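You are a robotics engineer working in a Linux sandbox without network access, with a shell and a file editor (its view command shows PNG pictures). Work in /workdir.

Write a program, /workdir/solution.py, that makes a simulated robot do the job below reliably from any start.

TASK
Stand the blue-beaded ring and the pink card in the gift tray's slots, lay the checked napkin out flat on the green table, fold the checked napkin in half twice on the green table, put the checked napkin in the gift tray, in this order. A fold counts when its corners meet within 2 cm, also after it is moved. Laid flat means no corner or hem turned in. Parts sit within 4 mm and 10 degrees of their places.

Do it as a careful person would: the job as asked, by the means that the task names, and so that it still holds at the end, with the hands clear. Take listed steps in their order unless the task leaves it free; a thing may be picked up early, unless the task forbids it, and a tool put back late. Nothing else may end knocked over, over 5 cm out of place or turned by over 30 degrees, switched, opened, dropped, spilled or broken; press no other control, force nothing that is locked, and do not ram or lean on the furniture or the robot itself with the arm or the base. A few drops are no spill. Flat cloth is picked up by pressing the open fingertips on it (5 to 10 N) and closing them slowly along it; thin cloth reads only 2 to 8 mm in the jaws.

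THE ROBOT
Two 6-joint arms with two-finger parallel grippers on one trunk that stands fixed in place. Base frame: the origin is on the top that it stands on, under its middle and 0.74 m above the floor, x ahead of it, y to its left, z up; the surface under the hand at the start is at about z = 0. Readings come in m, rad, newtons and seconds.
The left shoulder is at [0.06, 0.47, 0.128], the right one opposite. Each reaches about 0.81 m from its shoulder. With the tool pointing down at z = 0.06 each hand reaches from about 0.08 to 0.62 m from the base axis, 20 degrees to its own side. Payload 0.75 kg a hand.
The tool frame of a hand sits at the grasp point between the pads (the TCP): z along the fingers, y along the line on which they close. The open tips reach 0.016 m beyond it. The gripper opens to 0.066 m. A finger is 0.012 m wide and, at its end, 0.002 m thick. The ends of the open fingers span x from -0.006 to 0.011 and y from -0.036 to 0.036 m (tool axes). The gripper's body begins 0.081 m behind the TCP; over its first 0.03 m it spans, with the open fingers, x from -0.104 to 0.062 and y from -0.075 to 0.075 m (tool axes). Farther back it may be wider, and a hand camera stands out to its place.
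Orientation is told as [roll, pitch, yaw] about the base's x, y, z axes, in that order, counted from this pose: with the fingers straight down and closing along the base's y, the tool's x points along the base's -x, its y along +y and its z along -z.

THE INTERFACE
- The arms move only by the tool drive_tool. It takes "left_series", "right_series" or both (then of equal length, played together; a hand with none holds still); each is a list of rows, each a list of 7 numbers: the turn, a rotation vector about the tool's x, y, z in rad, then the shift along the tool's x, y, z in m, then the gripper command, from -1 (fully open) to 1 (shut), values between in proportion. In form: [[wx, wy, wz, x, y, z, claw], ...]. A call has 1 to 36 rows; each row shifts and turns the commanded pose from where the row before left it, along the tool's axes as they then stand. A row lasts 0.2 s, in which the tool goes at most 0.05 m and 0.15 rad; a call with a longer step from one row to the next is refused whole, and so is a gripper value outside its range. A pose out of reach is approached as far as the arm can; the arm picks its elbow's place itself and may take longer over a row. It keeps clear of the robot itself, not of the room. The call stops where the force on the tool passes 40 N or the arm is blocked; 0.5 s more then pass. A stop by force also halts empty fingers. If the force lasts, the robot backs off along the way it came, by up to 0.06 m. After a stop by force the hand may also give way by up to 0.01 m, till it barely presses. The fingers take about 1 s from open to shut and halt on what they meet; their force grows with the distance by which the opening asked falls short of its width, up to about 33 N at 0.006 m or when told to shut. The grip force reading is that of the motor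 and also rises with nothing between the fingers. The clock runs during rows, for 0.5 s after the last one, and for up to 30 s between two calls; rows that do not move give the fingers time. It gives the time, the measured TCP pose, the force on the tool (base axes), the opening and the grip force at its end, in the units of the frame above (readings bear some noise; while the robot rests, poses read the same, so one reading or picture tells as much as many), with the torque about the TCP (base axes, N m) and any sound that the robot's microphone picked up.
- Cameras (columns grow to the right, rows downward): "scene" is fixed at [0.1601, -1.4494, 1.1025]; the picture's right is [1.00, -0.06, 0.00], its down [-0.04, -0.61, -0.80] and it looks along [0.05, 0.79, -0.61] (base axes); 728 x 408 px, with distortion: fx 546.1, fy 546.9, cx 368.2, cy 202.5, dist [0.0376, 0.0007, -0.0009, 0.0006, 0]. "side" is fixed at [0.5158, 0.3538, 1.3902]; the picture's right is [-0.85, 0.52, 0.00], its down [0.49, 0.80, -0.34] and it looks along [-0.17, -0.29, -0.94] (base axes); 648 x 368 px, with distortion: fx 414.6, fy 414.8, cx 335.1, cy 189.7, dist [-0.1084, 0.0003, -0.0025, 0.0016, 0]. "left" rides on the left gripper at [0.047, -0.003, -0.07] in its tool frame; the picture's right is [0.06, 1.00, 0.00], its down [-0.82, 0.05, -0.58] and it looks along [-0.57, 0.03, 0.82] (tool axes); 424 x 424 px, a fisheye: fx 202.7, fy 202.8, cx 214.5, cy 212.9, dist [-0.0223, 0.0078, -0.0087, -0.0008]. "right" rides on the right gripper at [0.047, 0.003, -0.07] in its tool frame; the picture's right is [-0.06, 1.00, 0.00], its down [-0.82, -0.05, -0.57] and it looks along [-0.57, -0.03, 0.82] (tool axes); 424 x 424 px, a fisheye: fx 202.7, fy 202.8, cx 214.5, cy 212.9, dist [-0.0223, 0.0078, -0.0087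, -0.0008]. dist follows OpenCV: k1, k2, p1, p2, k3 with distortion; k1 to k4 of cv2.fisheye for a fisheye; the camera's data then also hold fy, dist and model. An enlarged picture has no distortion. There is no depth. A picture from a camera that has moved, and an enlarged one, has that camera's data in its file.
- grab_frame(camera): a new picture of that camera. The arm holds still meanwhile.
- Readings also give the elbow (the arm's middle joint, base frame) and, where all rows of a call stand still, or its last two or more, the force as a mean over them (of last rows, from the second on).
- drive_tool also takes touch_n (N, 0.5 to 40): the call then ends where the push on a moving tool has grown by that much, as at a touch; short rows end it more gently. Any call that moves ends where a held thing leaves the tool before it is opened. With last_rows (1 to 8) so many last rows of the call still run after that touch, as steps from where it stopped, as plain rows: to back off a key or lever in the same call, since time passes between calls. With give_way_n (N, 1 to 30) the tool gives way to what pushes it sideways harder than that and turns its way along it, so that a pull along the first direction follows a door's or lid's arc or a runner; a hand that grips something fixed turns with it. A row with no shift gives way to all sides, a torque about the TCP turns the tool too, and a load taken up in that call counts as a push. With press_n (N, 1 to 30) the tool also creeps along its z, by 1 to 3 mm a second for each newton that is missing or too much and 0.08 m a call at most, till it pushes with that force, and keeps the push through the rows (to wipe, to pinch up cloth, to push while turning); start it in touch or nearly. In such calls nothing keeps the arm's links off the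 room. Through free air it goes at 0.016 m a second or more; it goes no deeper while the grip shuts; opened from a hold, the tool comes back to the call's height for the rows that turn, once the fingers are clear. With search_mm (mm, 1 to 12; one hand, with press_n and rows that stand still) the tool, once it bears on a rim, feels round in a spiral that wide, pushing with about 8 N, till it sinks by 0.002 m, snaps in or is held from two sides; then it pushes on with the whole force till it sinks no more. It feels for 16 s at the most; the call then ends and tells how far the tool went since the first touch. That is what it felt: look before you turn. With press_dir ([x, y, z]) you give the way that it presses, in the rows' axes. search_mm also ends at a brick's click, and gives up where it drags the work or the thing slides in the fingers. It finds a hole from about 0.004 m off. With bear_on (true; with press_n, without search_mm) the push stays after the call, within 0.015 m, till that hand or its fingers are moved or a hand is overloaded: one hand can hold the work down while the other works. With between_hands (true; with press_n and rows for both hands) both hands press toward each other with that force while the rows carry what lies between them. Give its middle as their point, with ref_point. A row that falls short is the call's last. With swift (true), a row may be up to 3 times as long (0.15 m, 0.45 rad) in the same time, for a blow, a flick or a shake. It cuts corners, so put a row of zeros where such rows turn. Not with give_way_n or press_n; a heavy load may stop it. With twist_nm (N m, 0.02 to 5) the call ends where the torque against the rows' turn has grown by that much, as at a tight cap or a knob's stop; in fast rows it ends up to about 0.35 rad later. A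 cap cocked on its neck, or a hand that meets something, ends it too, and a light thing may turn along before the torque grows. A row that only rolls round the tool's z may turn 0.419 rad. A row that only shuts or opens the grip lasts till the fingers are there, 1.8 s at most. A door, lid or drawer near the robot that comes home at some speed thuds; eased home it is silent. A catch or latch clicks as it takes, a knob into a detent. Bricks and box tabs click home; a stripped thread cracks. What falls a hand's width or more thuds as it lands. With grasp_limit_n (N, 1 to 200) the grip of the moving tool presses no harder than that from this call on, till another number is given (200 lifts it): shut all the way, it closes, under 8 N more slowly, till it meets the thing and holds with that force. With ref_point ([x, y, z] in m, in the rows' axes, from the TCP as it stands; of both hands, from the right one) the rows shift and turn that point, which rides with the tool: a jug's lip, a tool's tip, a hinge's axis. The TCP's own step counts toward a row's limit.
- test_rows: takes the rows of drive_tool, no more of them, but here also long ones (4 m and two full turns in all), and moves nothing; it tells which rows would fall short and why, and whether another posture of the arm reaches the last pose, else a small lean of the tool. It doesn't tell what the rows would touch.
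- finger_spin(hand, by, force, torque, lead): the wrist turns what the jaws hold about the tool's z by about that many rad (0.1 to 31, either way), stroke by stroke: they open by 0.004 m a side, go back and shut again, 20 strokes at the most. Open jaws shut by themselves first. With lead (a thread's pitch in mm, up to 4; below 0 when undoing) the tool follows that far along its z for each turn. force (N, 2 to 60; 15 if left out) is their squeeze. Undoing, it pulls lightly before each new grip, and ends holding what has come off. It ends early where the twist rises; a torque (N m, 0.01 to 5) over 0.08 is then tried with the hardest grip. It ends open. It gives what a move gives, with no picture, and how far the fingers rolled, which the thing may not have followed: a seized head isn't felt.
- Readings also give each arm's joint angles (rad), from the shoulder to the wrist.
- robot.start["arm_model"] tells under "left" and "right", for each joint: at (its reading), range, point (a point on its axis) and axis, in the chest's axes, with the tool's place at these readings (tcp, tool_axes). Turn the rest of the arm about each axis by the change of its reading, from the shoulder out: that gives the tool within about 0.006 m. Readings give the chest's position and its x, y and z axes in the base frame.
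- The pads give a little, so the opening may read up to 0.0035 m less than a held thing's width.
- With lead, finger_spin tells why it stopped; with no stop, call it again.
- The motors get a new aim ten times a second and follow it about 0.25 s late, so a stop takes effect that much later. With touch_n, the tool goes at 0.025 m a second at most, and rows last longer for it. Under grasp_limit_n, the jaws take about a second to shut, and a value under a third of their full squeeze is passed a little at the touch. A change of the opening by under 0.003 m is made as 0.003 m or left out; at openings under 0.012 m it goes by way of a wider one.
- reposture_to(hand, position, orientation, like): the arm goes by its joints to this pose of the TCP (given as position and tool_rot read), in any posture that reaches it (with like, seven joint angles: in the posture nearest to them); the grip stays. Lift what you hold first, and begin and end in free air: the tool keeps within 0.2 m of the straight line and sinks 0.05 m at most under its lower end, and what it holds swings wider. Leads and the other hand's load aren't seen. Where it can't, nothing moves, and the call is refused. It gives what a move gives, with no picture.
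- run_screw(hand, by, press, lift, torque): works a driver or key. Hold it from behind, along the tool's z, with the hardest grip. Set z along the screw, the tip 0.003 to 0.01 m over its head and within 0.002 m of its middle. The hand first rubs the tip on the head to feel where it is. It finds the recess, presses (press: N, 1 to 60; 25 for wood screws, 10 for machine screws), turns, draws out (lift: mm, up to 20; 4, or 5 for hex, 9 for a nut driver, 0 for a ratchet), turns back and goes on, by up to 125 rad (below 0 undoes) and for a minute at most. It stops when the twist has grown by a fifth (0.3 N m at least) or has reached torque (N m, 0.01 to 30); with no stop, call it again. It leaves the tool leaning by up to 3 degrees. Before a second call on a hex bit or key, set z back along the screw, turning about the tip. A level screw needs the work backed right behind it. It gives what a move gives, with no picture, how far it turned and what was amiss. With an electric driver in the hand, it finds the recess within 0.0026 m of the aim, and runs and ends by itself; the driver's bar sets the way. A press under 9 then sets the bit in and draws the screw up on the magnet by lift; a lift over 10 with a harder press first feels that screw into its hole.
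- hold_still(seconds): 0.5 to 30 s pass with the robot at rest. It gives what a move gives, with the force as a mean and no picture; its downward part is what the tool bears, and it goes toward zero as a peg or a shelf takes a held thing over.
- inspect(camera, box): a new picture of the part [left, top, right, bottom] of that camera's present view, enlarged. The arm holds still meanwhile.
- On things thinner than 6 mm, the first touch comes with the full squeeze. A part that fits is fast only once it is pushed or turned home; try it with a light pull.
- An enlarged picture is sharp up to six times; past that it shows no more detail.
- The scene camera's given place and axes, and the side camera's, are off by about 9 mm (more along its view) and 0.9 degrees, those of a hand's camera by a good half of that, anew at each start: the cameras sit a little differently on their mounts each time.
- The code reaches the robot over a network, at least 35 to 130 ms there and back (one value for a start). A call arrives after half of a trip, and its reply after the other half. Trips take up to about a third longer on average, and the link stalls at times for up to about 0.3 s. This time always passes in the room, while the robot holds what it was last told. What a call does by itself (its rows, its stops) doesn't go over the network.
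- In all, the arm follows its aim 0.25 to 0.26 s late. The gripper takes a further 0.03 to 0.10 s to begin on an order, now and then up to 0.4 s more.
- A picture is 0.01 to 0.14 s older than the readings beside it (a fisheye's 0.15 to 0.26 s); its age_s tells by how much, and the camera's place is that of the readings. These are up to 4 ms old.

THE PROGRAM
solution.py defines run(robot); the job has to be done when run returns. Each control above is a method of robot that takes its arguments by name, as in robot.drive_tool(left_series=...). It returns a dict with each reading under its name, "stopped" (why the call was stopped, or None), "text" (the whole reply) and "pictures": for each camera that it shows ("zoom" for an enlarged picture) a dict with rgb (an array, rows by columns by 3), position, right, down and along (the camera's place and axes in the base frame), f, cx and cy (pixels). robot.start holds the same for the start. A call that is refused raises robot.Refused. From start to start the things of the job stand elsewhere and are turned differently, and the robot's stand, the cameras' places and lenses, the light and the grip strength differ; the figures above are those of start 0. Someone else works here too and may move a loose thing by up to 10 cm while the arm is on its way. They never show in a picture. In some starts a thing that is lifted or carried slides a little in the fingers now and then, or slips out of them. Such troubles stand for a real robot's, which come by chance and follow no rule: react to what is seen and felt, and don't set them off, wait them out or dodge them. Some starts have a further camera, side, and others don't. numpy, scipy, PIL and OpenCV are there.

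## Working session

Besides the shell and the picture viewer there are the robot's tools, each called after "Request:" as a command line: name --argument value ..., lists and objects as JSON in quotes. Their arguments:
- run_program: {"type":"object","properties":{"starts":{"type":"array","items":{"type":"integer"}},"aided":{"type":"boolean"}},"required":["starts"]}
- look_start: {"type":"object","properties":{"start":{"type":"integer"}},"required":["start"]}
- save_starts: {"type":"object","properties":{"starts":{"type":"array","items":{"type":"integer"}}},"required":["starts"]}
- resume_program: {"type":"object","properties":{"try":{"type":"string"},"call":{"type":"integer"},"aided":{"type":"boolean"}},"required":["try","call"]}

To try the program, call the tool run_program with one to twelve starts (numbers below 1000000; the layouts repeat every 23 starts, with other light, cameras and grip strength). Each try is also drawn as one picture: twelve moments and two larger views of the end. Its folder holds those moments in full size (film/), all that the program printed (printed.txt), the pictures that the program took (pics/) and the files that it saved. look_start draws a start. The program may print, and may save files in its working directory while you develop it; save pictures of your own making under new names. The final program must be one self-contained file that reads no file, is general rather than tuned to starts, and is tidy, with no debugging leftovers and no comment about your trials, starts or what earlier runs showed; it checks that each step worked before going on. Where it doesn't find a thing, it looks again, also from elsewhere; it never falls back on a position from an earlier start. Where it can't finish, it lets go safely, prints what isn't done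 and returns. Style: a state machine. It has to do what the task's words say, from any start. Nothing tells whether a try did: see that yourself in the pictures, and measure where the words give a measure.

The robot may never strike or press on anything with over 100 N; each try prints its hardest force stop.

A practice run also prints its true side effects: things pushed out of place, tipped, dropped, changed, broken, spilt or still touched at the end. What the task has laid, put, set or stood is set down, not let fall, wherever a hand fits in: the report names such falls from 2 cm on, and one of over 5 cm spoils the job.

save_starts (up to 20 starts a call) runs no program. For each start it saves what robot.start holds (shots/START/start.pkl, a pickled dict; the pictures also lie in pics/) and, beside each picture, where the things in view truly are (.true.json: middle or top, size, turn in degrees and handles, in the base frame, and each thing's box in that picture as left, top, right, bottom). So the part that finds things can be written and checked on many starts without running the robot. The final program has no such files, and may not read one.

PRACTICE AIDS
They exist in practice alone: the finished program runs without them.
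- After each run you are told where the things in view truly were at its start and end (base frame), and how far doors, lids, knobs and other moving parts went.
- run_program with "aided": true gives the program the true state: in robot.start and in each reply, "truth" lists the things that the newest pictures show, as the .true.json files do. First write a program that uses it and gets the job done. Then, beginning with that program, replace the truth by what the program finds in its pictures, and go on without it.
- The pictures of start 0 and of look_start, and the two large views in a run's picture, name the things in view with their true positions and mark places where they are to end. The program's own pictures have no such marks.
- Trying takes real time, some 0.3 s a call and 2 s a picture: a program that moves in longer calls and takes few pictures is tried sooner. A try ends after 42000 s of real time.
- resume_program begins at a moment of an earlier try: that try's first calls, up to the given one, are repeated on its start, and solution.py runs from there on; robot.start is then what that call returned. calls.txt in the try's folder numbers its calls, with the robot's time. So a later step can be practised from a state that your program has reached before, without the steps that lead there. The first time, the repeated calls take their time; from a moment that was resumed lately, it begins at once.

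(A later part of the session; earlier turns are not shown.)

```bash
cd /workdir; wc -l src/*.py dev/*.py; cat src/a_head.py src/b_arm.py
```

```text
   135 src/a_head.py
   198 src/b_arm.py
   127 src/c_picture.py
   166 src/d_calib.py
   251 src/e_body.py
   185 src/f_map.py
   308 src/f_things.py
   503 src/g_cloth.py
   511 src/h_parts.py
   331 src/i_job.py
    83 dev/aided.py
    46 dev/base.py
    23 dev/build.py
    58 dev/cam.py
    34 dev/dry.py
     5 dev/drylab.py
    61 dev/edgefit.py
    42 dev/exp.py
    36 dev/fake.py
    77 dev/fingerfit.py
    17 dev/fric.py
    23 dev/gf2.py
    43 dev/glob_fit.py
    43 dev/harness.py
    68 dev/job.py
    25 dev/kin.py
    71 dev/lab.py
    41 dev/parts.py
    19 dev/sum.py
    20 dev/t_cal.py
    11 dev/t_col.py
    20 dev/t_col2.py
    13 dev/t_col3.py
    29 dev/t_dims.py
     6 dev/t_find.py
     9 dev/t_fing.py
    13 dev/t_fit.py
     8 dev/t_grain.py
    28 dev/t_lie2.py
    23 dev/t_lie_grasp.py
    21 dev/t_lying.py
     7 dev/t_map.py
    18 dev/t_near.py
    16 dev/t_pat.py
    10 dev/t_plan.py
    19 dev/t_reach.py
    22 dev/t_rect.py
     8 dev/t_view.py
    17 dev/test_calib_offline.py
    21 dev/two.py
  3869 total
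"""Pack the gift tray: ring and card into their slots, napkin spread, folded twice and laid in.

Lengths are in metres and angles in radians, all in the base frame unless a name says otherwise.
A hand's pose has the tool's axes and lies between the fingertips.
"""
import itertools
from collections import Counter, namedtuple

import cv2
import numpy as np
from scipy import ndimage
from scipy.optimize import least_squares
from scipy.spatial.transform import Rotation

X, Y, Z = np.eye(3)
OPEN = 0.066                                # widest opening of the jaws
TIP = np.array([0.0035, 0.0, 0.016])        # middle of the fingertips, in the tool frame
DOWN = np.diag([-1.0, 1.0, -1.0])           # tool axes with the fingers straight down


HOOK = [lambda *a, **k: None]  # dev
LOG = lambda *a, **k: HOOK[0](*a, **k)  # dev


class Trouble(Exception):
    """A step did not work out."""


class Unseen(Trouble):
    """A thing is not in the pictures."""


class NoWay(Trouble):
    """A move was not made, for lack of reach or room."""


class Stopped(Trouble):
    """The robot ended a move early."""


class Lost(Stopped):
    """What a hand held has left it."""


# ---------------------------------------------------------------------------- geometry

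Pose = namedtuple("Pose", "p R")


def norm(v):
    return np.linalg.norm(v, axis=-1)


def unit(v):
    v = np.asarray(v, float)
    return v / np.maximum(norm(v), 1e-12)[..., None]


def rot(w):
    return cv2.Rodrigues(np.asarray(w, float))[0]


def rotvec(R):
    return Rotation.from_matrix(R).as_rotvec()


def nearest_rotation(M):
    u, _, v = np.linalg.svd(M)
    return u @ v


def wrap(angle, period=2 * np.pi):
    return (angle + period / 2) % period - period / 2


def heading(angle):
    return np.array([np.cos(angle), np.sin(angle), 0.0])


def bearing(v):
    return np.arctan2(v[1], v[0])


def at_height(p, z):
    return np.array([p[0], p[1], z], float)


def attitude(yaw, lean=0.0, toward=None):
    """Tool axes turned by yaw about the vertical, the fingers leaning toward a bearing."""
    toward = yaw if toward is None else toward
    return rot(lean * heading(toward - np.pi / 2)) @ rot(yaw * Z) @ DOWN


def yaw_of(R):
    """The yaw that attitude() takes to give these axes."""
    M = R @ DOWN
    return np.arctan2(M[1, 0] - M[0, 1], M[0, 0] + M[1, 1])


def compose(a, b):
    """Pose b, told in a's axes, in the frame that a is told in."""
    return Pose(a.p + a.R @ b.p, a.R @ b.R)


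def inverse(a):
    return Pose(-a.R.T @ a.p, a.R.T)


def shifted(pose, by):
    return Pose(pose.p + by, pose.R)


def backed(pose, by):
    """A hand's pose, drawn back along its fingers."""
    return shifted(pose, -by * pose.R[:, 2])


def blend(a, b, t):
    return Pose(a.p + (b.p - a.p) * t, rot(rotvec(b.R @ a.R.T) * t) @ a.R)


def outside(beyond):
    """Distance from a solid, given how far a point lies beyond its faces."""
    return norm(np.maximum(beyond, 0)) + np.minimum(beyond.max(-1), 0)


def drum_distance(centre, size, points):
    """Distance from an upright drum of some radius and height."""
    return outside(np.stack([norm((points - centre)[..., :2]), points[..., 2]], -1) - size)


def rectangle(centre, yaw, size, z):
    """Corners, counter-clockwise, of a level rectangle whose first side runs along yaw."""
    signs = np.array([[-1, -1], [1, -1], [1, 1], [-1, 1]]) * np.asarray(size) / 2
    return at_height(centre, z) + signs @ [heading(yaw), heading(yaw + np.pi / 2)]
from a_head import *

# ---------------------------------------------------------------------------- arms


class Arm:
    """One arm: its kinematics, the errors of its readings, and what it was last told."""

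    JOINTS = [0, 1, 3, 4, 5, 6]
    # Spread of the errors: joint zeros, place and tilt of the base, place and turn of the camera.
    SPREAD = np.array([0.03] * 6 + [0.003] * 3 + [0.003] * 2 + [0.006] * 3 + [0.007] * 3)
    STIFFNESS = np.array([200.0, 400.0, 190.0, 50.0, 50.0, 20.0])       # of the joints, N m per rad
    # Balls that enclose the gripper's body and camera: x, y, z from the fingertips, and radius.
    HAND = np.array([[0.045, 0.0, -0.09, 0.025], [-0.09, 0.0, -0.112, 0.022], [-0.045, 0.0, -0.125, 0.035],
                     [0.0, 0.055, -0.12, 0.03], [0.0, -0.055, -0.12, 0.03], [0.0, 0.0, -0.14, 0.045]])
    FINGER = np.array([[-0.005, 0.016, -0.068, 0.026], [-0.003, 0.011, -0.04, 0.018], [-0.001, 0.005, -0.015, 0.011]])
    SOLID = 16                                                          # so many balls come before the fingers'
    NO_BALLS = np.zeros((0, 4))
    # The robot keeps these balls of the hand out of a drum of this radius and height round the arm's base.
    ENVELOPE = np.array([[x, side * y, z, radius] for side in (1, -1) for x, y, z, radius in (
        (-0.006, 0.034, -0.054, 0.023), (-0.067, 0.028, -0.117, 0.022), (0.029, 0.038, -0.102, 0.024))])
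    DRUM = np.array([0.117, 0.083])

    def __init__(self, start, name):
        self.name = name
        self.side = 1 if name == "left" else -1
        model = start["arm_model"][name]
        chest, axes = np.array(start["chest position"]), np.array(start["chest axes"])
        self.zero = np.array(model["at"])[self.JOINTS]
        self.limits = np.array(model["range"])[self.JOINTS]
        self.points = np.array(model["point"])[self.JOINTS] @ axes + chest
        self.axes = unit(np.array(model["axis"])[self.JOINTS] @ axes)
        R = nearest_rotation((np.array(model["tool_axes"]) @ axes).T)
        self.tool = Pose(np.array(model["tcp"]) @ axes + chest + R @ TIP, R)
        self.shoulder = self.points[1]
        self.errors = np.zeros(len(self.SPREAD))
        self.read(start)
        self.mount = compose(inverse(self.reading), camera_pose(start["pictures"][name]))
        self.bias, self.push = np.zeros(6), np.zeros(3)
        self.berth = 0.008                  # that the hand gives the drum
        self.cargo = None                   # the rigid thing in the hand
        self.width = OPEN if self.gap > OPEN - 0.003 else self.gap
        self.take_reading_as_command()

    def read(self, reply):
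        R = Rotation.from_euler("xyz", reply[self.name + "_tool_rot"]).as_matrix() @ DOWN
        self.reading = Pose(reply[self.name + "_position"] + R @ TIP, R)
        self.q = self.joints_of(self.reading, np.array(reply[self.name + "_joint angles"])[self.JOINTS])
        self.gap = reply[self.name + "_grip_width"]
        self.force = np.array(reply.get(self.name + "_mean force", reply[self.name + "_force"]))

    def take_reading_as_command(self):
        self.command, self.goal, self.way = self.reading, self.q, np.zeros(6)

    def chain(self, q):
        """Tool pose, and a point and the direction of each joint's axis, at these joint angles."""
        R, t = np.eye(3), np.zeros(3)
        points, axes = np.empty((6, 3)), np.empty((6, 3))
        for j in range(6):
            points[j], axes[j] = R @ self.points[j] + t, R @ self.axes[j]
            R = R @ rot(self.axes[j] * (q[j] - self.zero[j]))
            t = points[j] - R @ self.points[j]
        return Pose(R @ self.tool.p + t, R @ self.tool.R), points, axes

    def invert(self, pose, seed):
        """Joint angles next to the seed that come nearest to a pose, and by how much they miss it."""
        q = np.array(seed, float)
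        for _ in range(25):
            (p, R), points, axes = self.chain(q)
            miss = np.r_[pose.p - p, 0.2 * rotvec(pose.R @ R.T)]
            if norm(miss) < 1e-6:
                break
            J = np.r_[np.cross(axes, p - points).T, 0.2 * axes.T]
            step = np.linalg.solve(J.T @ J + 1e-6 * np.eye(6), J.T @ miss)
            q += step * min(1.0, 0.5 / np.abs(step).max())
        return q, norm(miss)

    def joints_of(self, reading, seed):
        q, miss = self.invert(reading, seed)
        return q if miss < 1e-4 and np.abs(q - seed).max() < 0.005 else np.array(seed)

    def pose_at(self, q, errors=None):
        """Where the tool truly is when the joints read q."""
        e = self.errors if errors is None else errors
        p, R = self.chain(q + e[:6])[0]
        tilt = rot([e[9], e[10], 0.0])
        return Pose(self.shoulder + tilt @ (p - self.shoulder) + e[6:9], tilt @ R)

    def mount_with(self, errors):
        return Pose(self.mount.p + errors[11:14], rot(errors[14:17]) @ self.mount.R)

    def camera_at(self, q, errors=None):
        e = self.errors if errors is None else errors
        return compose(self.pose_at(q, e), self.mount_with(e))

    @property
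    def parked(self):
        """Joint angles at which the arm is out of the other one's way."""
        return self.solve(self.upright(np.array([0.34, 0.44 * self.side, 0.24]), -0.5 * self.side))

    @property
    def load(self):
        """Balls round the cargo."""
        return self.cargo.balls if self.cargo else self.NO_BALLS

    @property
    def pose(self):
        return self.pose_at(self.q)

    @property
    def aim(self):
        return self.pose_at(self.goal)

    def balls(self, q):
        """Centres and radii of balls that enclose the arm, its fingers and its load."""
        (p, R), points, axes = self.chain(q + self.errors[:6])
        shoulder, elbow, wrist = points[[1, 2, 4]]
        knee = elbow + 0.06 * np.sign(self.axes[1] @ np.cross(self.tool.p - self.shoulder, Z)) * unit(
            np.cross(axes[1], elbow - shoulder))
        finger = self.FINGER + [0, self.width / 2, 0, 0]
        hand = np.r_[self.HAND, finger, finger * [1, -1, 1, 1], self.load]
        centres = np.r_[np.linspace(shoulder, knee, 5)[1:], np.linspace(elbow, wrist, 6), p + hand[:, :3] @ R.T]
        return centres, np.r_[[0.045] * 10, hand[:, 3]]

    def posture_for(self, pose):
        """A first guess of the joint angles: elbow up, forearm unrolled, wrist bent down."""
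        out = pose.p - 0.216 * pose.R[:, 2] - self.shoulder
        sense = self.axes[0, 2]
        q = np.array([sense * bearing(out), 0.0, 1.5, 0.0, 1.5, 0.0])
        R = self.chain(q)[0].R
        swing = np.cross(R[:, 2], pose.R[:, 2])
        R = rot(unit(swing) * np.arctan2(norm(swing), R[:, 2] @ pose.R[:, 2])) @ R
        q[5] = np.sign(self.axes[5] @ self.tool.R[:, 2]) * rotvec(R.T @ pose.R)[2]
        return q

    def solve(self, pose, seed=None):
        """The joint readings at which the tool truly has this pose, or None if it can't."""
        e = self.errors
        untilt = rot([-e[9], -e[10], 0.0])
        ideal = Pose(self.shoulder + untilt @ (pose.p - self.shoulder - e[6:9]), untilt @ pose.R)
        q, miss = self.invert(ideal, self.posture_for(ideal) if seed is None else seed + e[:6])
        q -= e[:6]
        if seed is None:
            q[5] = wrap(q[5])
        return q if miss < 1e-4 and self.margin(q) > 0 else None

    def upright(self, tip, yaw, least=0.0):
        """The pose at a point that leans outward no more than the arm needs to reach it."""
        upper, fore, hand = norm(np.diff([self.shoulder, self.points[2], self.points[4], self.tool.p], axis=0))
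        out, leans = tip - self.shoulder, np.arange(least, 1.75, 0.02)
        far, high = norm(out[:2]) - hand * np.sin(leans), out[2] + hand * np.cos(leans)
        span = np.hypot(far, high)
        dip = np.arccos(np.clip((span ** 2 + fore ** 2 - upper ** 2) / (2 * span * fore), -1, 1))
        bend = np.pi / 2 - leans + np.arctan2(high, far) - dip
        strain = np.maximum(span - upper - fore + 0.036, 0) * 30 + np.maximum(bend - self.limits[4, 1] + 0.2, 0)
        return Pose(np.asarray(tip, float), attitude(yaw, leans[np.argmin(strain + 0.3 * leans)], bearing(out)))

    def margin(self, q):
        """How far a posture is from the joints' ends, a straight elbow, a straight wrist and the arm's base."""
        ends = min((q - self.limits[:, 0]).min(), (self.limits[:, 1] - q).min()) - 0.05
        p, R = self.chain(q)[0]
        base = drum_distance(self.shoulder, self.DRUM, p + self.ENVELOPE[:, :3] @ R.T) - self.ENVELOPE[:, 3]
        return min(ends, q[2] - 0.4, q[4] - 0.2, 20 * (base.min() - self.berth))

    def lead(self, q):
        """By how much the joints' command has to lead them against sag and friction, and to push."""
        (p, _), points, axes = self.chain(q)
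        reach = norm((points[4] - self.shoulder)[:2])
        sag = np.array([0.0, -0.05 * reach, -0.0045, 0.0, -0.0015, 0.0])
        friction = np.array([0.0033, 0.009 + 0.018 * reach, 0.006, 0.0025, 0.003, 0.005])
        return self.bias + sag + self.way * friction + np.cross(axes, p - points) @ self.push / self.STIFFNESS

    def learn(self):
        """At rest in free air: take up a part of what the joints that moved fell short of their goal."""
        short = 0.6 * np.clip(self.goal - self.q, -0.02, 0.02) * (np.abs(self.way) == 1)
        self.bias, self.goal = self.bias + short, self.goal - short

    def order(self, q, width):
        """The pose to command next, so that the joints go to q, and the gripper's value for this width."""
        self.way = np.clip(self.way + (q - self.goal) / 0.001, -1, 1)
        self.goal, self.width = q, width
        self.command = self.chain(q + self.lead(q))[0]
        return self.command, np.clip(1 - 2 * width / OPEN, -1, 1)


def drive_row(old, new, claw):
    shift, turn = compose(inverse(old), new)
    return [float(v) for v in np.r_[rotvec(turn), shift + TIP - turn @ TIP, claw]]


def rows_between(a, b, step, turn):
    """How many rows it takes from one pose to another."""
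    return int(max(1, np.ceil(norm(b.p - a.p) / step), np.ceil(norm(rotvec(b.R @ a.R.T)) / turn)))


def camera_pose(data):
    axes = np.array([data["right"], data["down"], data["along"]], float)
    return Pose(np.array(data["position"], float), nearest_rotation(axes.T))
```

```bash
cd /workdir; cat src/g_cloth.py
```

```text
from f_map import *

# ---------------------------------------------------------------------------- handling the napkin

HOVER = 0.08
TOUCH = 0.005               # height of fingertips that just touch the cloth
DEEP_BITE = 0.048           # the jaws' opening for a pinch through all layers
BENCH = np.array([0.34, 0.0, 0.0])                      # where both hands work with ease
WORK = Box(np.array([0.38, 0.01, 0.0]), 0.0, (0.52, 0.42), 1.0)     # what the napkin sweeps over
V = dict(stretch=True, clasp_z=0.012, clasp_w=0.05, ridge=0.032, stroke2=0.015, stow_inset=0.04, stow_bite=0.054, stow_tilt=0.08)  # dev


def overview(body, centre):
    """Look at the table round a point, with each hand that gets near enough."""
    postures, lookers = {arm: arm.parked for arm in body.arms}, []
    for arm in body.arms:
        poses, costs = [], []
        for out, aside, z in itertools.product((0, 0.05, 0.1, 0.17, 0.25, 0.35), (0.14, 0.2), (0.3, 0.34)):
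            near = at_height(centre, z) + arm.side * aside * Y
            tip = near + out * unit(at_height(arm.shoulder - near, 0))
            aim = at_height(centre, 0) + arm.side * 0.05 * Y - tip
            poses.append(Pose(tip, attitude(bearing(tip - arm.shoulder), np.arctan2(norm(aim[:2]), z), bearing(aim))))
            costs.append(2 * norm(aim[:2]))
        for choice in body.ranked(arm, poses, costs):
            if body.clearance({**postures, arm: choice.q}) > 0.02:
                postures[arm] = choice.q
                lookers.append(arm)
                break
    body.travel(postures, widths=dict.fromkeys(body.arms, OPEN))
    return [body.look(arm) for arm in lookers]


def see_napkin(body, near):
    """The napkin from above. It is looked for round a point first, and then all over the table."""
    for place in (near, BENCH, BENCH + 0.33 * Y, BENCH - 0.33 * Y, BENCH - 0.25 * X):
        try:
            top = TopView(overview(body, place), body.room)
        except Unseen:
            continue
        return top if norm(top.middle - place) < 0.12 else TopView(overview(body, top.middle), body.room)
    raise Trouble("the napkin is nowhere to be seen")


def level_choices(body, arm, tip, yaws, costs):
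    """Poses at a point that have both fingertips level, easiest first."""
    out = tip - arm.shoulder
    ways = [(Pose(tip, attitude(yaw, lean)), cost) for yaw, cost in zip(yaws, costs)
            for lean in np.arange(-0.75, 0.76, 0.15) if lean * np.cos(yaw - bearing(out)) > -0.2 or norm(out[:2]) < 0.45]
    return body.ranked(arm, *zip(*ways), skip=["bed"])


def pinch_choices(body, arm, grip, askew=(0, 0.25, -0.25)):
    turns, width = np.tile(askew, 2), arm.width
    arm.width = DEEP_BITE
    choices = level_choices(body, arm, at_height(grip.p, TOUCH),
                            grip.across + np.repeat([0.5, -0.5], len(askew)) * np.pi + turns, 1.5 * np.abs(turns))
    arm.width = width
    return choices


def compatible(body, choices):
    """A choice for each of one or two hands, such that the arms keep apart; with their cost, easiest first."""
    balls = {arm: [arm.balls(choice.q) for choice in choices[arm]] for arm in choices}
    sets = []
    for picks in itertools.product(*(zip(choices[arm], balls[arm]) for arm in choices)):
        chosen, hulls = zip(*picks)
        gap = gap_between(*hulls) - 0.012 if len(hulls) > 1 else 1.0
        if gap > 0:
            sets.append((sum(choice.cost for choice in chosen) + np.exp(-gap / 0.02), dict(zip(choices, chosen))))
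    return sorted(sets, key=lambda option: option[0])


def hovering(arm, pose, height=HOVER):
    above = shifted(pose, height * Z)
    return above if arm.solve(above) is not None else arm.upright(above.p, yaw_of(pose.R))


def holds_cloth(arm):
    return arm.cargo is None and arm.width < 0.001 and arm.gap > 0.0007


def approach(body, poses, bite):
    """Take the hands to above these poses, any other hand out of the way."""
    postures = {arm: arm.solve(hovering(arm, poses[arm])) if arm in poses else arm.parked for arm in body.arms}
    body.travel(postures, widths=dict.fromkeys(poses, bite))


def press(body, poses, force):
    """Lower the open fingertips onto the cloth at these poses."""
    body.move({arm: shifted(pose, 0.01 * Z) for arm, pose in poses.items()}, step=0.025, rest=1, skip=["bed"])
    body.move(poses, step=0.008, rest=1, free=False, skip=["bed"])
    body.bear_down(list(poses), force)
    LOG('press', poses)


def lift(body, arms, by=0.018):
    """Raise the shut jaws a little, and make sure that they hold the cloth."""
    for arm in arms:
        arm.push = np.zeros(3)
    body.move({arm: shifted(arm.aim, by * Z) for arm in arms}, step=0.004, free=False, skip=["bed"])
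    LOG('lifted', arms)
    if not all(map(holds_cloth, arms)):
        raise Trouble("a pinch came up empty")


def pinch(body, poses, bite=BITE, ways=None):
    """Pinch the cloth up at these poses; with ways, only the finger that lies toward its hand's way moves."""
    starts = {arm: shifted(pose, bite / 2 * ways[arm]) for arm, pose in poses.items()} if ways else poses
    approach(body, starts, bite)
    press(body, starts, 4)
    if ways:
        work_jaws(body, ways, 0.0)
    else:
        body.grip(dict.fromkeys(poses, 0.0), pace=0.006)
    LOG('shut', poses)
    lift(body, list(poses))


def work_jaws(body, ways, width):
    """Open or shut the jaws, slowly; of each hand only the finger that lies toward its way moves."""
    count = max(1, int(max(abs(width - arm.width) for arm in ways) / 0.007))
    widths = {arm: np.linspace(arm.width, width, count + 1)[1:] for arm in ways}
    paths = {arm: [shifted(arm.aim, way * (w - arm.width) / 2) for w in widths[arm]] for arm, way in ways.items()}
    plans = body.plan(paths, {arm: arm.goal for arm in ways}, skip=["bed"])
    body.play({arm: list(zip(plans[arm], widths[arm])) for arm in ways}, free=False)


def withdraw(body, arms, width=None):
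    """Raise the hands off the cloth: straight up, or else back along their fingers."""
    for arm in arms:
        arm.push = np.zeros(3)
    for clear in (hovering, lambda arm, pose: backed(pose, HOVER), lambda arm, pose: arm.upright(pose.p + HOVER * Z, yaw_of(pose.R), 0.4)):
        try:
            return body.follow({arm: [shifted(arm.aim, 0.015 * Z), clear(arm, shifted(arm.aim, 0.005 * Z))] for arm in arms},
                               step=0.025, skip=["bed"], widths=width and dict.fromkeys(arms, width))
        except NoWay:
            continue
    raise NoWay("the hands can't be raised")


def release(body, arms):
    body.grip(dict.fromkeys(arms, DEEP_BITE), pace=0.008)
    withdraw(body, arms)


def lean_of(pose):
    """The lean that attitude() takes to give a pose with level fingertips."""
    return np.arctan2(pose.R[:, 2] @ heading(yaw_of(pose.R)), -pose.R[2, 2])


def slide(body, grips, goal, turn, height=TOUCH, widen=0.0):
    """Press the open fingertips on the cloth, and slide it along the table till their middle is at a goal.

    On the way the hands turn round their middle, and move apart by a share of their distance."""
    middle = np.mean([grip.p for grip in grips.values()], axis=0)

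    def tip(arm, t):
        return at_height(middle + t * (goal - middle) + (1 + t * widen) * rot(t * turn * Z) @ (grips[arm].p - middle), height)

    for _, firsts in compatible(body, {arm: pinch_choices(body, arm, grip)[:12] for arm, grip in grips.items()})[:16]:
        yaws = {arm: yaw_of(first.pose.R) for arm, first in firsts.items()}
        for _, lasts in compatible(body, {arm: level_choices(body, arm, tip(arm, 1), [yaws[arm] + turn], [0.0]) for arm in grips})[:2]:
            paths = {arm: [Pose(tip(arm, t), attitude(yaws[arm] + t * turn, (1 - t) * lean_of(firsts[arm].pose) + t * lean_of(last.pose)))
                           for t in np.linspace(0, 1, 7)] for arm, last in lasts.items()}
            try:
                body.plan(paths, {arm: first.q for arm, first in firsts.items()}, skip=["arms"] * (len(grips) == 1))
            except NoWay:
                continue
            starts = {arm: path[0] for arm, path in paths.items()}
            approach(body, starts, DEEP_BITE if len(grips) > 1 else OPEN)
            press(body, starts, 4)
            body.follow({arm: [shifted(pose, (arm.aim.p[2] - height) * Z) for pose in path[1:]] for arm, path in paths.items()},
                        step=0.012, free=False)
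            LOG('slid')
            return withdraw(body, list(grips))
    raise NoWay("the hands can't slide the napkin there")


def lower_cloth(body, arms):
    """Bring hands that hold the cloth down to the table: straight down, or else toward the bench."""
    for other in set(body.arms) - set(arms):
        body.travel({other: other.parked})
    offset = at_height(BENCH - np.mean([arm.pose.p for arm in arms], axis=0), 0)
    for share in (0.0, 0.5, 1.0):
        try:
            return body.move({arm: arm.upright(at_height(arm.pose.p + share * offset, 0.015), yaw_of(arm.pose.R), 0.3)
                              for arm in arms}, step=0.025, free=False, skip=["bed"])
        except NoWay:
            continue


def carried(ways, least=0.0, spacing=0.08):
    """Upright poses along equally long lists of points and yaws, one list for each arm."""
    paths = {arm: [] for arm in ways}
    for k in range(len(next(iter(ways.values()))) - 1):
        count = int(max(norm(way[k + 1][0] - way[k][0]) for way in ways.values()) / spacing) + 1
        for arm, way in ways.items():
            (a, u), (b, v) = way[k:k + 2]
            paths[arm] += [arm.upright(a + (b - a) * t, u + (v - u) * t, least) for t in np.arange(1, count + 1) / count]
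    return paths


def staleness(point, used):
    """How near a point is to places where pinches led nowhere."""
    return sum(np.exp(-(norm((point - other)[:2]) / 0.035) ** 2) for other in used)


def trail_lines(body, arm):
    """Where the far corner of a trailed napkin may come to lie, and the way it is trailed; best first."""
    x, y, angle = np.array(list(itertools.product(np.arange(0.2, 0.56, 0.03), np.arange(-0.12, 0.13, 0.03),
                                                  np.arange(0, 2 * np.pi, 0.15)))).T
    tails, alongs = np.c_[x, y, 0 * x], np.c_[np.cos(angle), np.sin(angle), 0 * x]
    covered = (tails[:, None] + np.array([0, 0.13, 0.13, 0.28, 0.28, 0.45])[:, None] * alongs[:, None]
               + np.array([0, 0.11, -0.11, 0.07, -0.07, 0])[:, None] * np.cross(Z, alongs)[:, None])
    cost = (20 * np.maximum(0.035 - body.room.distance(covered).min(1), 0)
            + 8 * np.maximum(norm((covered[:, -1] - arm.shoulder)[:, :2]) - 0.58, 0)
            + 8 * np.maximum(norm((tails - arm.shoulder)[:, :2]) - 0.55, 0)
            + 8 * np.maximum(0.15 - covered[..., 0].min(1), 0) + 4 * norm(tails + 0.08 * alongs - [0.31, 0, 0]))
    return [(tails[i], alongs[i]) for i in np.argsort(cost)[:3]]


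def plan_trail(body, top, used):
    """A pinch, and a path that lifts the napkin by it and trails it out across the table."""
    lines = {arm: trail_lines(body, arm) for arm in body.arms}
    for corner in sorted(top.corners(), key=lambda corner: 0.15 * staleness(corner.p - 0.04 * corner.outward, used)
                         - norm(corner.p - top.middle) - 0.1 * corner.true):
        grips = (Grip(corner.p - bite * corner.outward, bearing(corner.outward) + turn)
                 for bite in np.arange(0.03, 0.09, 0.004) for turn in (np.pi / 2, 0))
        grip = next(filter(top.has_room, grips), None)
        for arm in sorted(body.arms, key=lambda arm: norm(corner.p - arm.shoulder) - 0.2 * arm.side) if grip else ():
            for choice, (tail, along) in itertools.product(pinch_choices(body, arm, grip)[:6], lines[arm]):
                yaw = yaw_of(choice.pose.R)
                last = yaw + wrap(bearing(along) - bearing(corner.outward))
                over = at_height((grip.p + top.middle) / 2, 0.2)
                way = [(at_height(grip.p, 0.03), yaw), (over, yaw), (at_height(top.middle, 0.47), (3 * yaw + last) / 4),
                       (at_height(tail - 0.03 * along, 0.49), last), (at_height(tail + 0.03 * along, 0.4), last),
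                       (at_height(tail + 0.4 * along, 0.03), last), (at_height(tail + 0.43 * along, TOUCH + 0.003), last)]
                path = carried({arm: way})
                try:
                    body.plan(path, {arm: choice.q}, 0.08, skip=["arms", "bed"])
                    return {arm: choice.pose}, path
                except NoWay:
                    continue
    raise Trouble("no corner of the napkin is within reach")


class Lay:
    """Lifts the napkin by two points and lays it down beyond the hands, as they come down toward the robot.

    They end on either side of the point edge, and start run beyond it. So much cloth as hang is below them,
    and is dragged from its first touch on. In a neat lay they end with their fingertips level."""

    def __init__(self, body, choices, middle, turn, edge, hang, run, neat=True):
        self.body, self.edge, self.neat = body, edge, neat
        self.poses = {arm: choice.pose for arm, choice in choices.items()}
        left, right = (self.poses[arm].p for arm in body.arms)
        self.span, angle, start = norm(left - right), bearing(left - right), (left + right) / 2
        self.yaws = {arm: yaw_of(pose.R) - angle for arm, pose in self.poses.items()}
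        self.square, high = angle + turn, 1.25 * hang + 0.025
        aloft = at_height(edge + 0.5 * run * X, high)
        self.up = [(start + 0.02 * Z, angle), (at_height((start + middle) / 2, 0.5 * hang), angle),
                   (at_height((middle + aloft) / 2, high - 0.05), angle + turn / 2), (aloft, self.square)]
        self.down = self.up[-1:] + [(at_height(edge + share * run * X, z), self.square) for share, z in (
            (0.88, high), (0.96, high - 0.01), (0.99, high - 0.025), (1.0, hang + 0.035), (0.985, hang + 0.029),
            (0.95, hang + 0.023), (0.89, hang + 0.013), (0.65, 0.9 * hang), (0.42, 0.68 * hang), (0.2, 0.025 + 0.27 * hang))]
        plans = body.plan(self.abreast(self.up, self.span), {arm: choice.q for arm, choice in choices.items()}, 0.033)
        self.descent(self.span, {arm: plan[-1] for arm, plan in plans.items()})

    def abreast(self, stops, span):
        """Paths of both hands, a span apart, through a list of their middle and the bearing from right to left."""
        return carried({arm: [(middle + arm.side * span / 2 * heading(angle), self.yaws[arm] + angle)
                              for middle, angle in stops] for arm in self.body.arms}, np.interp(span, (0.16, 0.28), (0.55, 0.0)))

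    def descent(self, span, starts):
        """Joint angles that lay the cloth down, and leave room for a stroke toward the robot."""
        body = self.body
        if not self.neat:
            return body.plan(self.abreast(self.down + [(self.edge + 0.018 * Z, self.square)], span), starts, 0.028)
        ends = {arm: level_choices(body, arm, self.edge + (TOUCH + 0.001) * Z + arm.side * span / 2 * heading(self.square),
                                   [self.yaws[arm] + self.square], [0.0]) for arm in body.arms}
        for _, choices in compatible(body, ends)[:4]:
            paths = self.abreast(self.down, span)
            for arm, choice in choices.items():
                paths[arm] += [shifted(choice.pose, z * Z + x * X) for x, z in ((0.015, 0.022), (-0.004, 0.01), (0, 0))]
            try:
                plans = body.plan(paths, starts, 0.028)
                body.plan({arm: [shifted(path[-1], -0.045 * X)] for arm, path in paths.items()},
                          {arm: plan[-1] for arm, plan in plans.items()})
                return plans
            except NoWay:
                continue
        raise NoWay("the hands can't lay the napkin down there")

    def apart(self):
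        return norm(self.body.left.pose.p - self.body.right.pose.p)

    def draw_taut(self):
        """Part the hands till the cloth holds them back; returns how far apart they then are."""
        for span in np.arange(self.span + 0.014, 1.3 * SIDE, 0.014):
            self.body.follow(self.abreast(self.up[-1:] * 2, span), step=0.004, free=False)
            if span - self.apart() > 0.008:
                return self.apart()
        raise Trouble("the napkin is not held by both hands")

    def run(self, stretch):
        body = self.body
        body.follow(self.abreast(self.up, self.span), step=0.033, rest=1)
        taut = self.draw_taut() if stretch else self.span + 0.002
        LOG('taut', self.span, taut, self)
        for span in (taut, (taut + self.span) / 2, self.span):
            try:
                body.run(self.descent(span, {arm: arm.goal for arm in body.arms}), rest=1, free=False)
                LOG('laid')
                return
            except NoWay:
                continue
        raise NoWay("the hands can't lay the napkin down there")


def first_lay(options):
    """The cheapest of several lays, given by cost and arguments, that the arms can carry out; or None."""
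    for _, arguments in sorted(options, key=lambda option: option[0])[:14]:
        try:
            return Lay(*arguments)
        except NoWay:
            continue
    return None


def plan_spread(body, hem, middle):
    """A lay by a hem, with either hand at either of its ends; or None."""
    options, neat = [], hem.lengthwise and norm(hem.grips[0].p - hem.grips[1].p) > 0.24
    grips = [grip._replace(p=grip.p + hem.lengthwise * BITE / 2 * heading(grip.across)) for grip in hem.grips]
    for ends in (grips, grips[::-1]):
        turn = wrap(np.pi / 2 - bearing(ends[0].p - ends[1].p))
        if abs(turn) < 2.1:
            pairs = compatible(body, {arm: pinch_choices(body, arm, grip, [0] if neat else (0, 0.25, -0.25))[:14]
                                      for arm, grip in zip(body.arms, ends)})
            options += [(cost + 0.3 * abs(turn), (body, choices, middle, turn, BENCH - 0.125 * X, 0.31, 0.42, neat))
                        for cost, choices in pairs[:7]]
    return first_lay(options)


def outward(poses):
    """For each of two hands, the way along its jaws that leads from the other one."""
    middle = np.mean([pose.p for pose in poses.values()], axis=0)
    return {arm: pose.R[:, 1] * np.sign(pose.R[:, 1] @ (pose.p - middle)) for arm, pose in poses.items()}


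def spread(body, lay, lengthwise):
    """Lift the napkin by a hem, draw it taut and lay it out.

    After a neat lay, the outer fingers smooth the pinched corners out as the jaws open."""
    pinch(body, lay.poses, BITE, lengthwise and outward(lay.poses))
    lay.run(stretch=V['stretch'] or not lay.neat)
    if not lay.neat:
        return release(body, body.arms)
    body.bear_down(body.arms, 4)
    work_jaws(body, outward({arm: arm.aim for arm in body.arms}), BITE)
    LOG('cloth', 'opened')
    body.move({arm: shifted(arm.aim, -0.02 * X) for arm in body.arms}, step=0.008, free=False)
    withdraw(body, body.arms)


def free_corner(body, corner, out, cut):
    """Turn out a corner that is tucked in by so much: draw it from the cloth, which the other hand pins."""
    for arm in sorted(body.arms, key=lambda arm: norm(corner - arm.shoulder)):
        other, pull = body.other(arm), (0.012 + cut) * out
        pulls = [choice for choice in pinch_choices(body, arm, Grip(corner - (0.013 + cut) * out, bearing(out)), [0])
                 if body.ranked(arm, [shifted(choice.pose, pull + z * Z) for z in (0, 0.02)])[1:]]
        pins = [choice for turn in (0, np.pi / 2)
                for choice in pinch_choices(body, other, Grip(corner - 0.2 * out, bearing(out) + turn))[:6]]
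        for _, choices in compatible(body, {arm: pulls, other: pins})[:1]:
            poses = {arm: choice.pose for arm, choice in choices.items()}
            approach(body, poses, 0.04)
            press(body, poses, 4)
            body.bear_down([other], 14)
            body.grip({arm: 0.0}, pace=0.006)
            LOG('cloth', 'nipped')
            arm.push = np.zeros(3)
            body.follow({arm: [shifted(arm.aim, 0.008 * Z + share * pull) for share in (0, 1)]}, step=0.004, free=False)
            LOG('cloth', 'pulled')
            body.grip({arm: 0.02})
            return withdraw(body, body.arms)
    raise NoWay("the tucked corner is out of reach")


def fold_grips(corners, along, inset):
    """Grips at the middles of those two sides of the napkin that run about along a direction."""
    k = np.argmax(np.abs(unit(np.roll(corners, -1, 0) - corners)[:2] @ along))
    a, b, c, d = np.roll(corners, -k, 0)
    first, second = (a + b) / 2, (c + d) / 2
    inward = unit(second - first)
    return [Grip(first + inset * inward, bearing(b - a)), Grip(second - inset * inward, bearing(c - d))]


def lay_fold(body, lay, stroke):
    """Lift the pinched napkin so that it hangs in halves, and lay it down so.

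    The rear fingers stay put as the jaws open, and then stroke the fold over."""
    lay.run(stretch=False)
    body.settle({arm: shifted(arm.aim, 0.003 * Z) for arm in body.arms}, 0.0015, 1)
    work_jaws(body, dict.fromkeys(body.arms, -X), 0.03)
    LOG('cloth', 'opened')
    body.move({arm: shifted(arm.aim, -stroke * X) for arm in body.arms}, step=0.008, free=False)
    LOG('stroked')
    withdraw(body, body.arms)


def fold_first(body, corners):
    """Fold the flat napkin by the middles of two sides; its open edge comes to face away from the robot."""
    options, grips = [], fold_grips(corners, X, 0.013)
    for ends in (grips, grips[::-1]):
        turn = wrap(np.pi / 2 - bearing(ends[0].p - ends[1].p), np.pi)
        pairs = compatible(body, {arm: pinch_choices(body, arm, grip, [0])[:14] for arm, grip in zip(body.arms, ends)})
        options += [(cost + 5 * x, (body, choices, corners.mean(0), turn, x * X, 0.146, 0.27))
                    for cost, choices in pairs[:3] for x in (0.24, 0.27)]
    lay = first_lay(options)
    if lay is None:
        raise NoWay("the napkin can't be folded where it lies")
    pinch(body, lay.poses, DEEP_BITE)
    lay_fold(body, lay, 0.03)


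def fold_second(body, edge, spine):
    """Fold the halved napkin by the middles of its open edge, on the left, and of its spine.

    A pinch from above takes only the upper layer of an open edge. So the right hand first pushes both
    layers up into a ridge, and the left hand clasps that. The last fold comes to face the robot."""
    left, right, inward = body.left, body.right, unit(spine - edge)
    clasp, ridge, far = (Pose(at_height(point + inset * inward, z), attitude(bearing(inward), lean)) for point, inset, z, lean in (
        (edge, 0.014, V['clasp_z'], 0.72), (edge, 0.06, TOUCH + 0.002, -0.55), (spine, -0.014, TOUCH + 0.002, -0.3)))
    choices = {arm: body.ranked(arm, [pose]) for arm, pose in ((left, clasp), (right, far))}
    if not all(choices.values()):
        raise NoWay("the napkin can't be folded where it lies")
    lay = Lay(body, {arm: found[0] for arm, found in choices.items()}, (edge + spine) / 2, wrap(-np.pi / 2 - bearing(inward)),
              np.array([0.25, 0.0, 0.004]), 0.146, 0.22)
    ready = shifted(clasp, -0.04 * inward)
    approach(body, {left: ready, right: ridge}, 0.064)
    body.move({left: ready, right: shifted(ridge, 0.025 * Z)}, step=0.025, widths={left: V['clasp_w']}, rest=1)
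    press(body, {right: ridge}, 12)
    body.grip({right: V['ridge']}, pace=0.006)
    LOG('cloth', 'ridge')
    body.move({left: clasp}, step=0.008, rest=1)
    body.grip({left: 0.0}, pace=0.01)
    LOG('cloth', 'clasped')
    right.push = np.zeros(3)
    body.follow({right: [shifted(ridge, 0.025 * Z), shifted(far, 0.025 * Z)]}, step=0.02, widths={right: DEEP_BITE})
    press(body, {right: far}, 4)
    body.grip({right: 0.0}, pace=0.006)
    LOG('shut', [right])
    lift(body, body.arms, 0.014)
    LOG('cloth', 'both')
    lay_fold(body, lay, V['stroke2'])


def folds_of(quad):
    """How often the napkin is folded in half, to judge by its sides; None if they don't fit."""
    long, short = sorted((quad.sides[::2], quad.sides[1::2]), key=lambda pair: -pair.sum())
    whole, half = (0.33, 0.36), (0.15, 0.183)
    for folds, (ranges, strays) in enumerate((((whole, whole), 0.007), ((whole, half), 0.01), ((half, half), 0.012))):
        if quad.strays < strays and all(low < pair.min() and pair.max() < high for pair, (low, high) in zip((long, short), ranges)):
            return folds
    return None


def lies_in(top, bed):
    """Whether the folded napkin lies within the tray's bed, no larger than it was."""
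    size = cv2.minAreaRect(top.outline[:, :2].astype(np.float32))[1]
    return box_distance(bed._replace(top=1.0), top.outline).max() < -0.002 and 0.11 < min(size) and max(size) < 0.19


def stow(body, fold, out, bed):
    """Take the folded napkin by the middle of its last fold, which faces out, and draw it over the tray's rim.

    One finger keeps all layers pinned while the other one pushes the fold up against it, and later lets it down."""
    arm, forward = body.right, heading(bed.yaw - np.pi / 2)
    inset, bite = V['stow_inset'], V['stow_bite']
    for choice in pinch_choices(body, arm, Grip(fold + (bite / 2 - inset) * out, bearing(out)), [0])[:6]:
        yaw = yaw_of(choice.pose.R)
        last, held = yaw + wrap(bearing(forward) - bearing(out)), fold - inset * out
        rest = Pose(at_height(bed.centre + (0.085 - inset) * forward, 0.018), attitude(last))
        way = [(at_height(held, 0.03), yaw), (at_height(held + 0.04 * out, 0.06), yaw)] + [
            (at_height(bed.centre + along * forward, z), last) for along, z in ((-0.08, 0.06), (-0.02, 0.05))]
        path = {arm: carried({arm: way})[arm] + [shifted(rest, 0.008 * Z), rest]}
        try:
            body.plan(path, {arm: choice.q}, 0.08, skip=["arms", "bed"])
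        except NoWay:
            continue
        tilt = rot(V['stow_tilt'] * np.cross(Z, out))
        start = {arm: Pose(choice.pose.p + 0.003 * Z, tilt @ choice.pose.R)}
        approach(body, start, bite)
        press(body, start, 6)
        work_jaws(body, {arm: out}, 0.0)
        LOG('shut', start)
        LOG('cloth', 'taken')
        lift(body, [arm])
        body.follow(path, step=0.02, free=False, skip=["bed"])
        LOG('cloth', 'drawn')
        body.bear_down([arm], 3)
        work_jaws(body, {arm: forward}, bite)
        return withdraw(body, [arm])
    raise NoWay("the folded napkin can't be brought to the tray from there")
```

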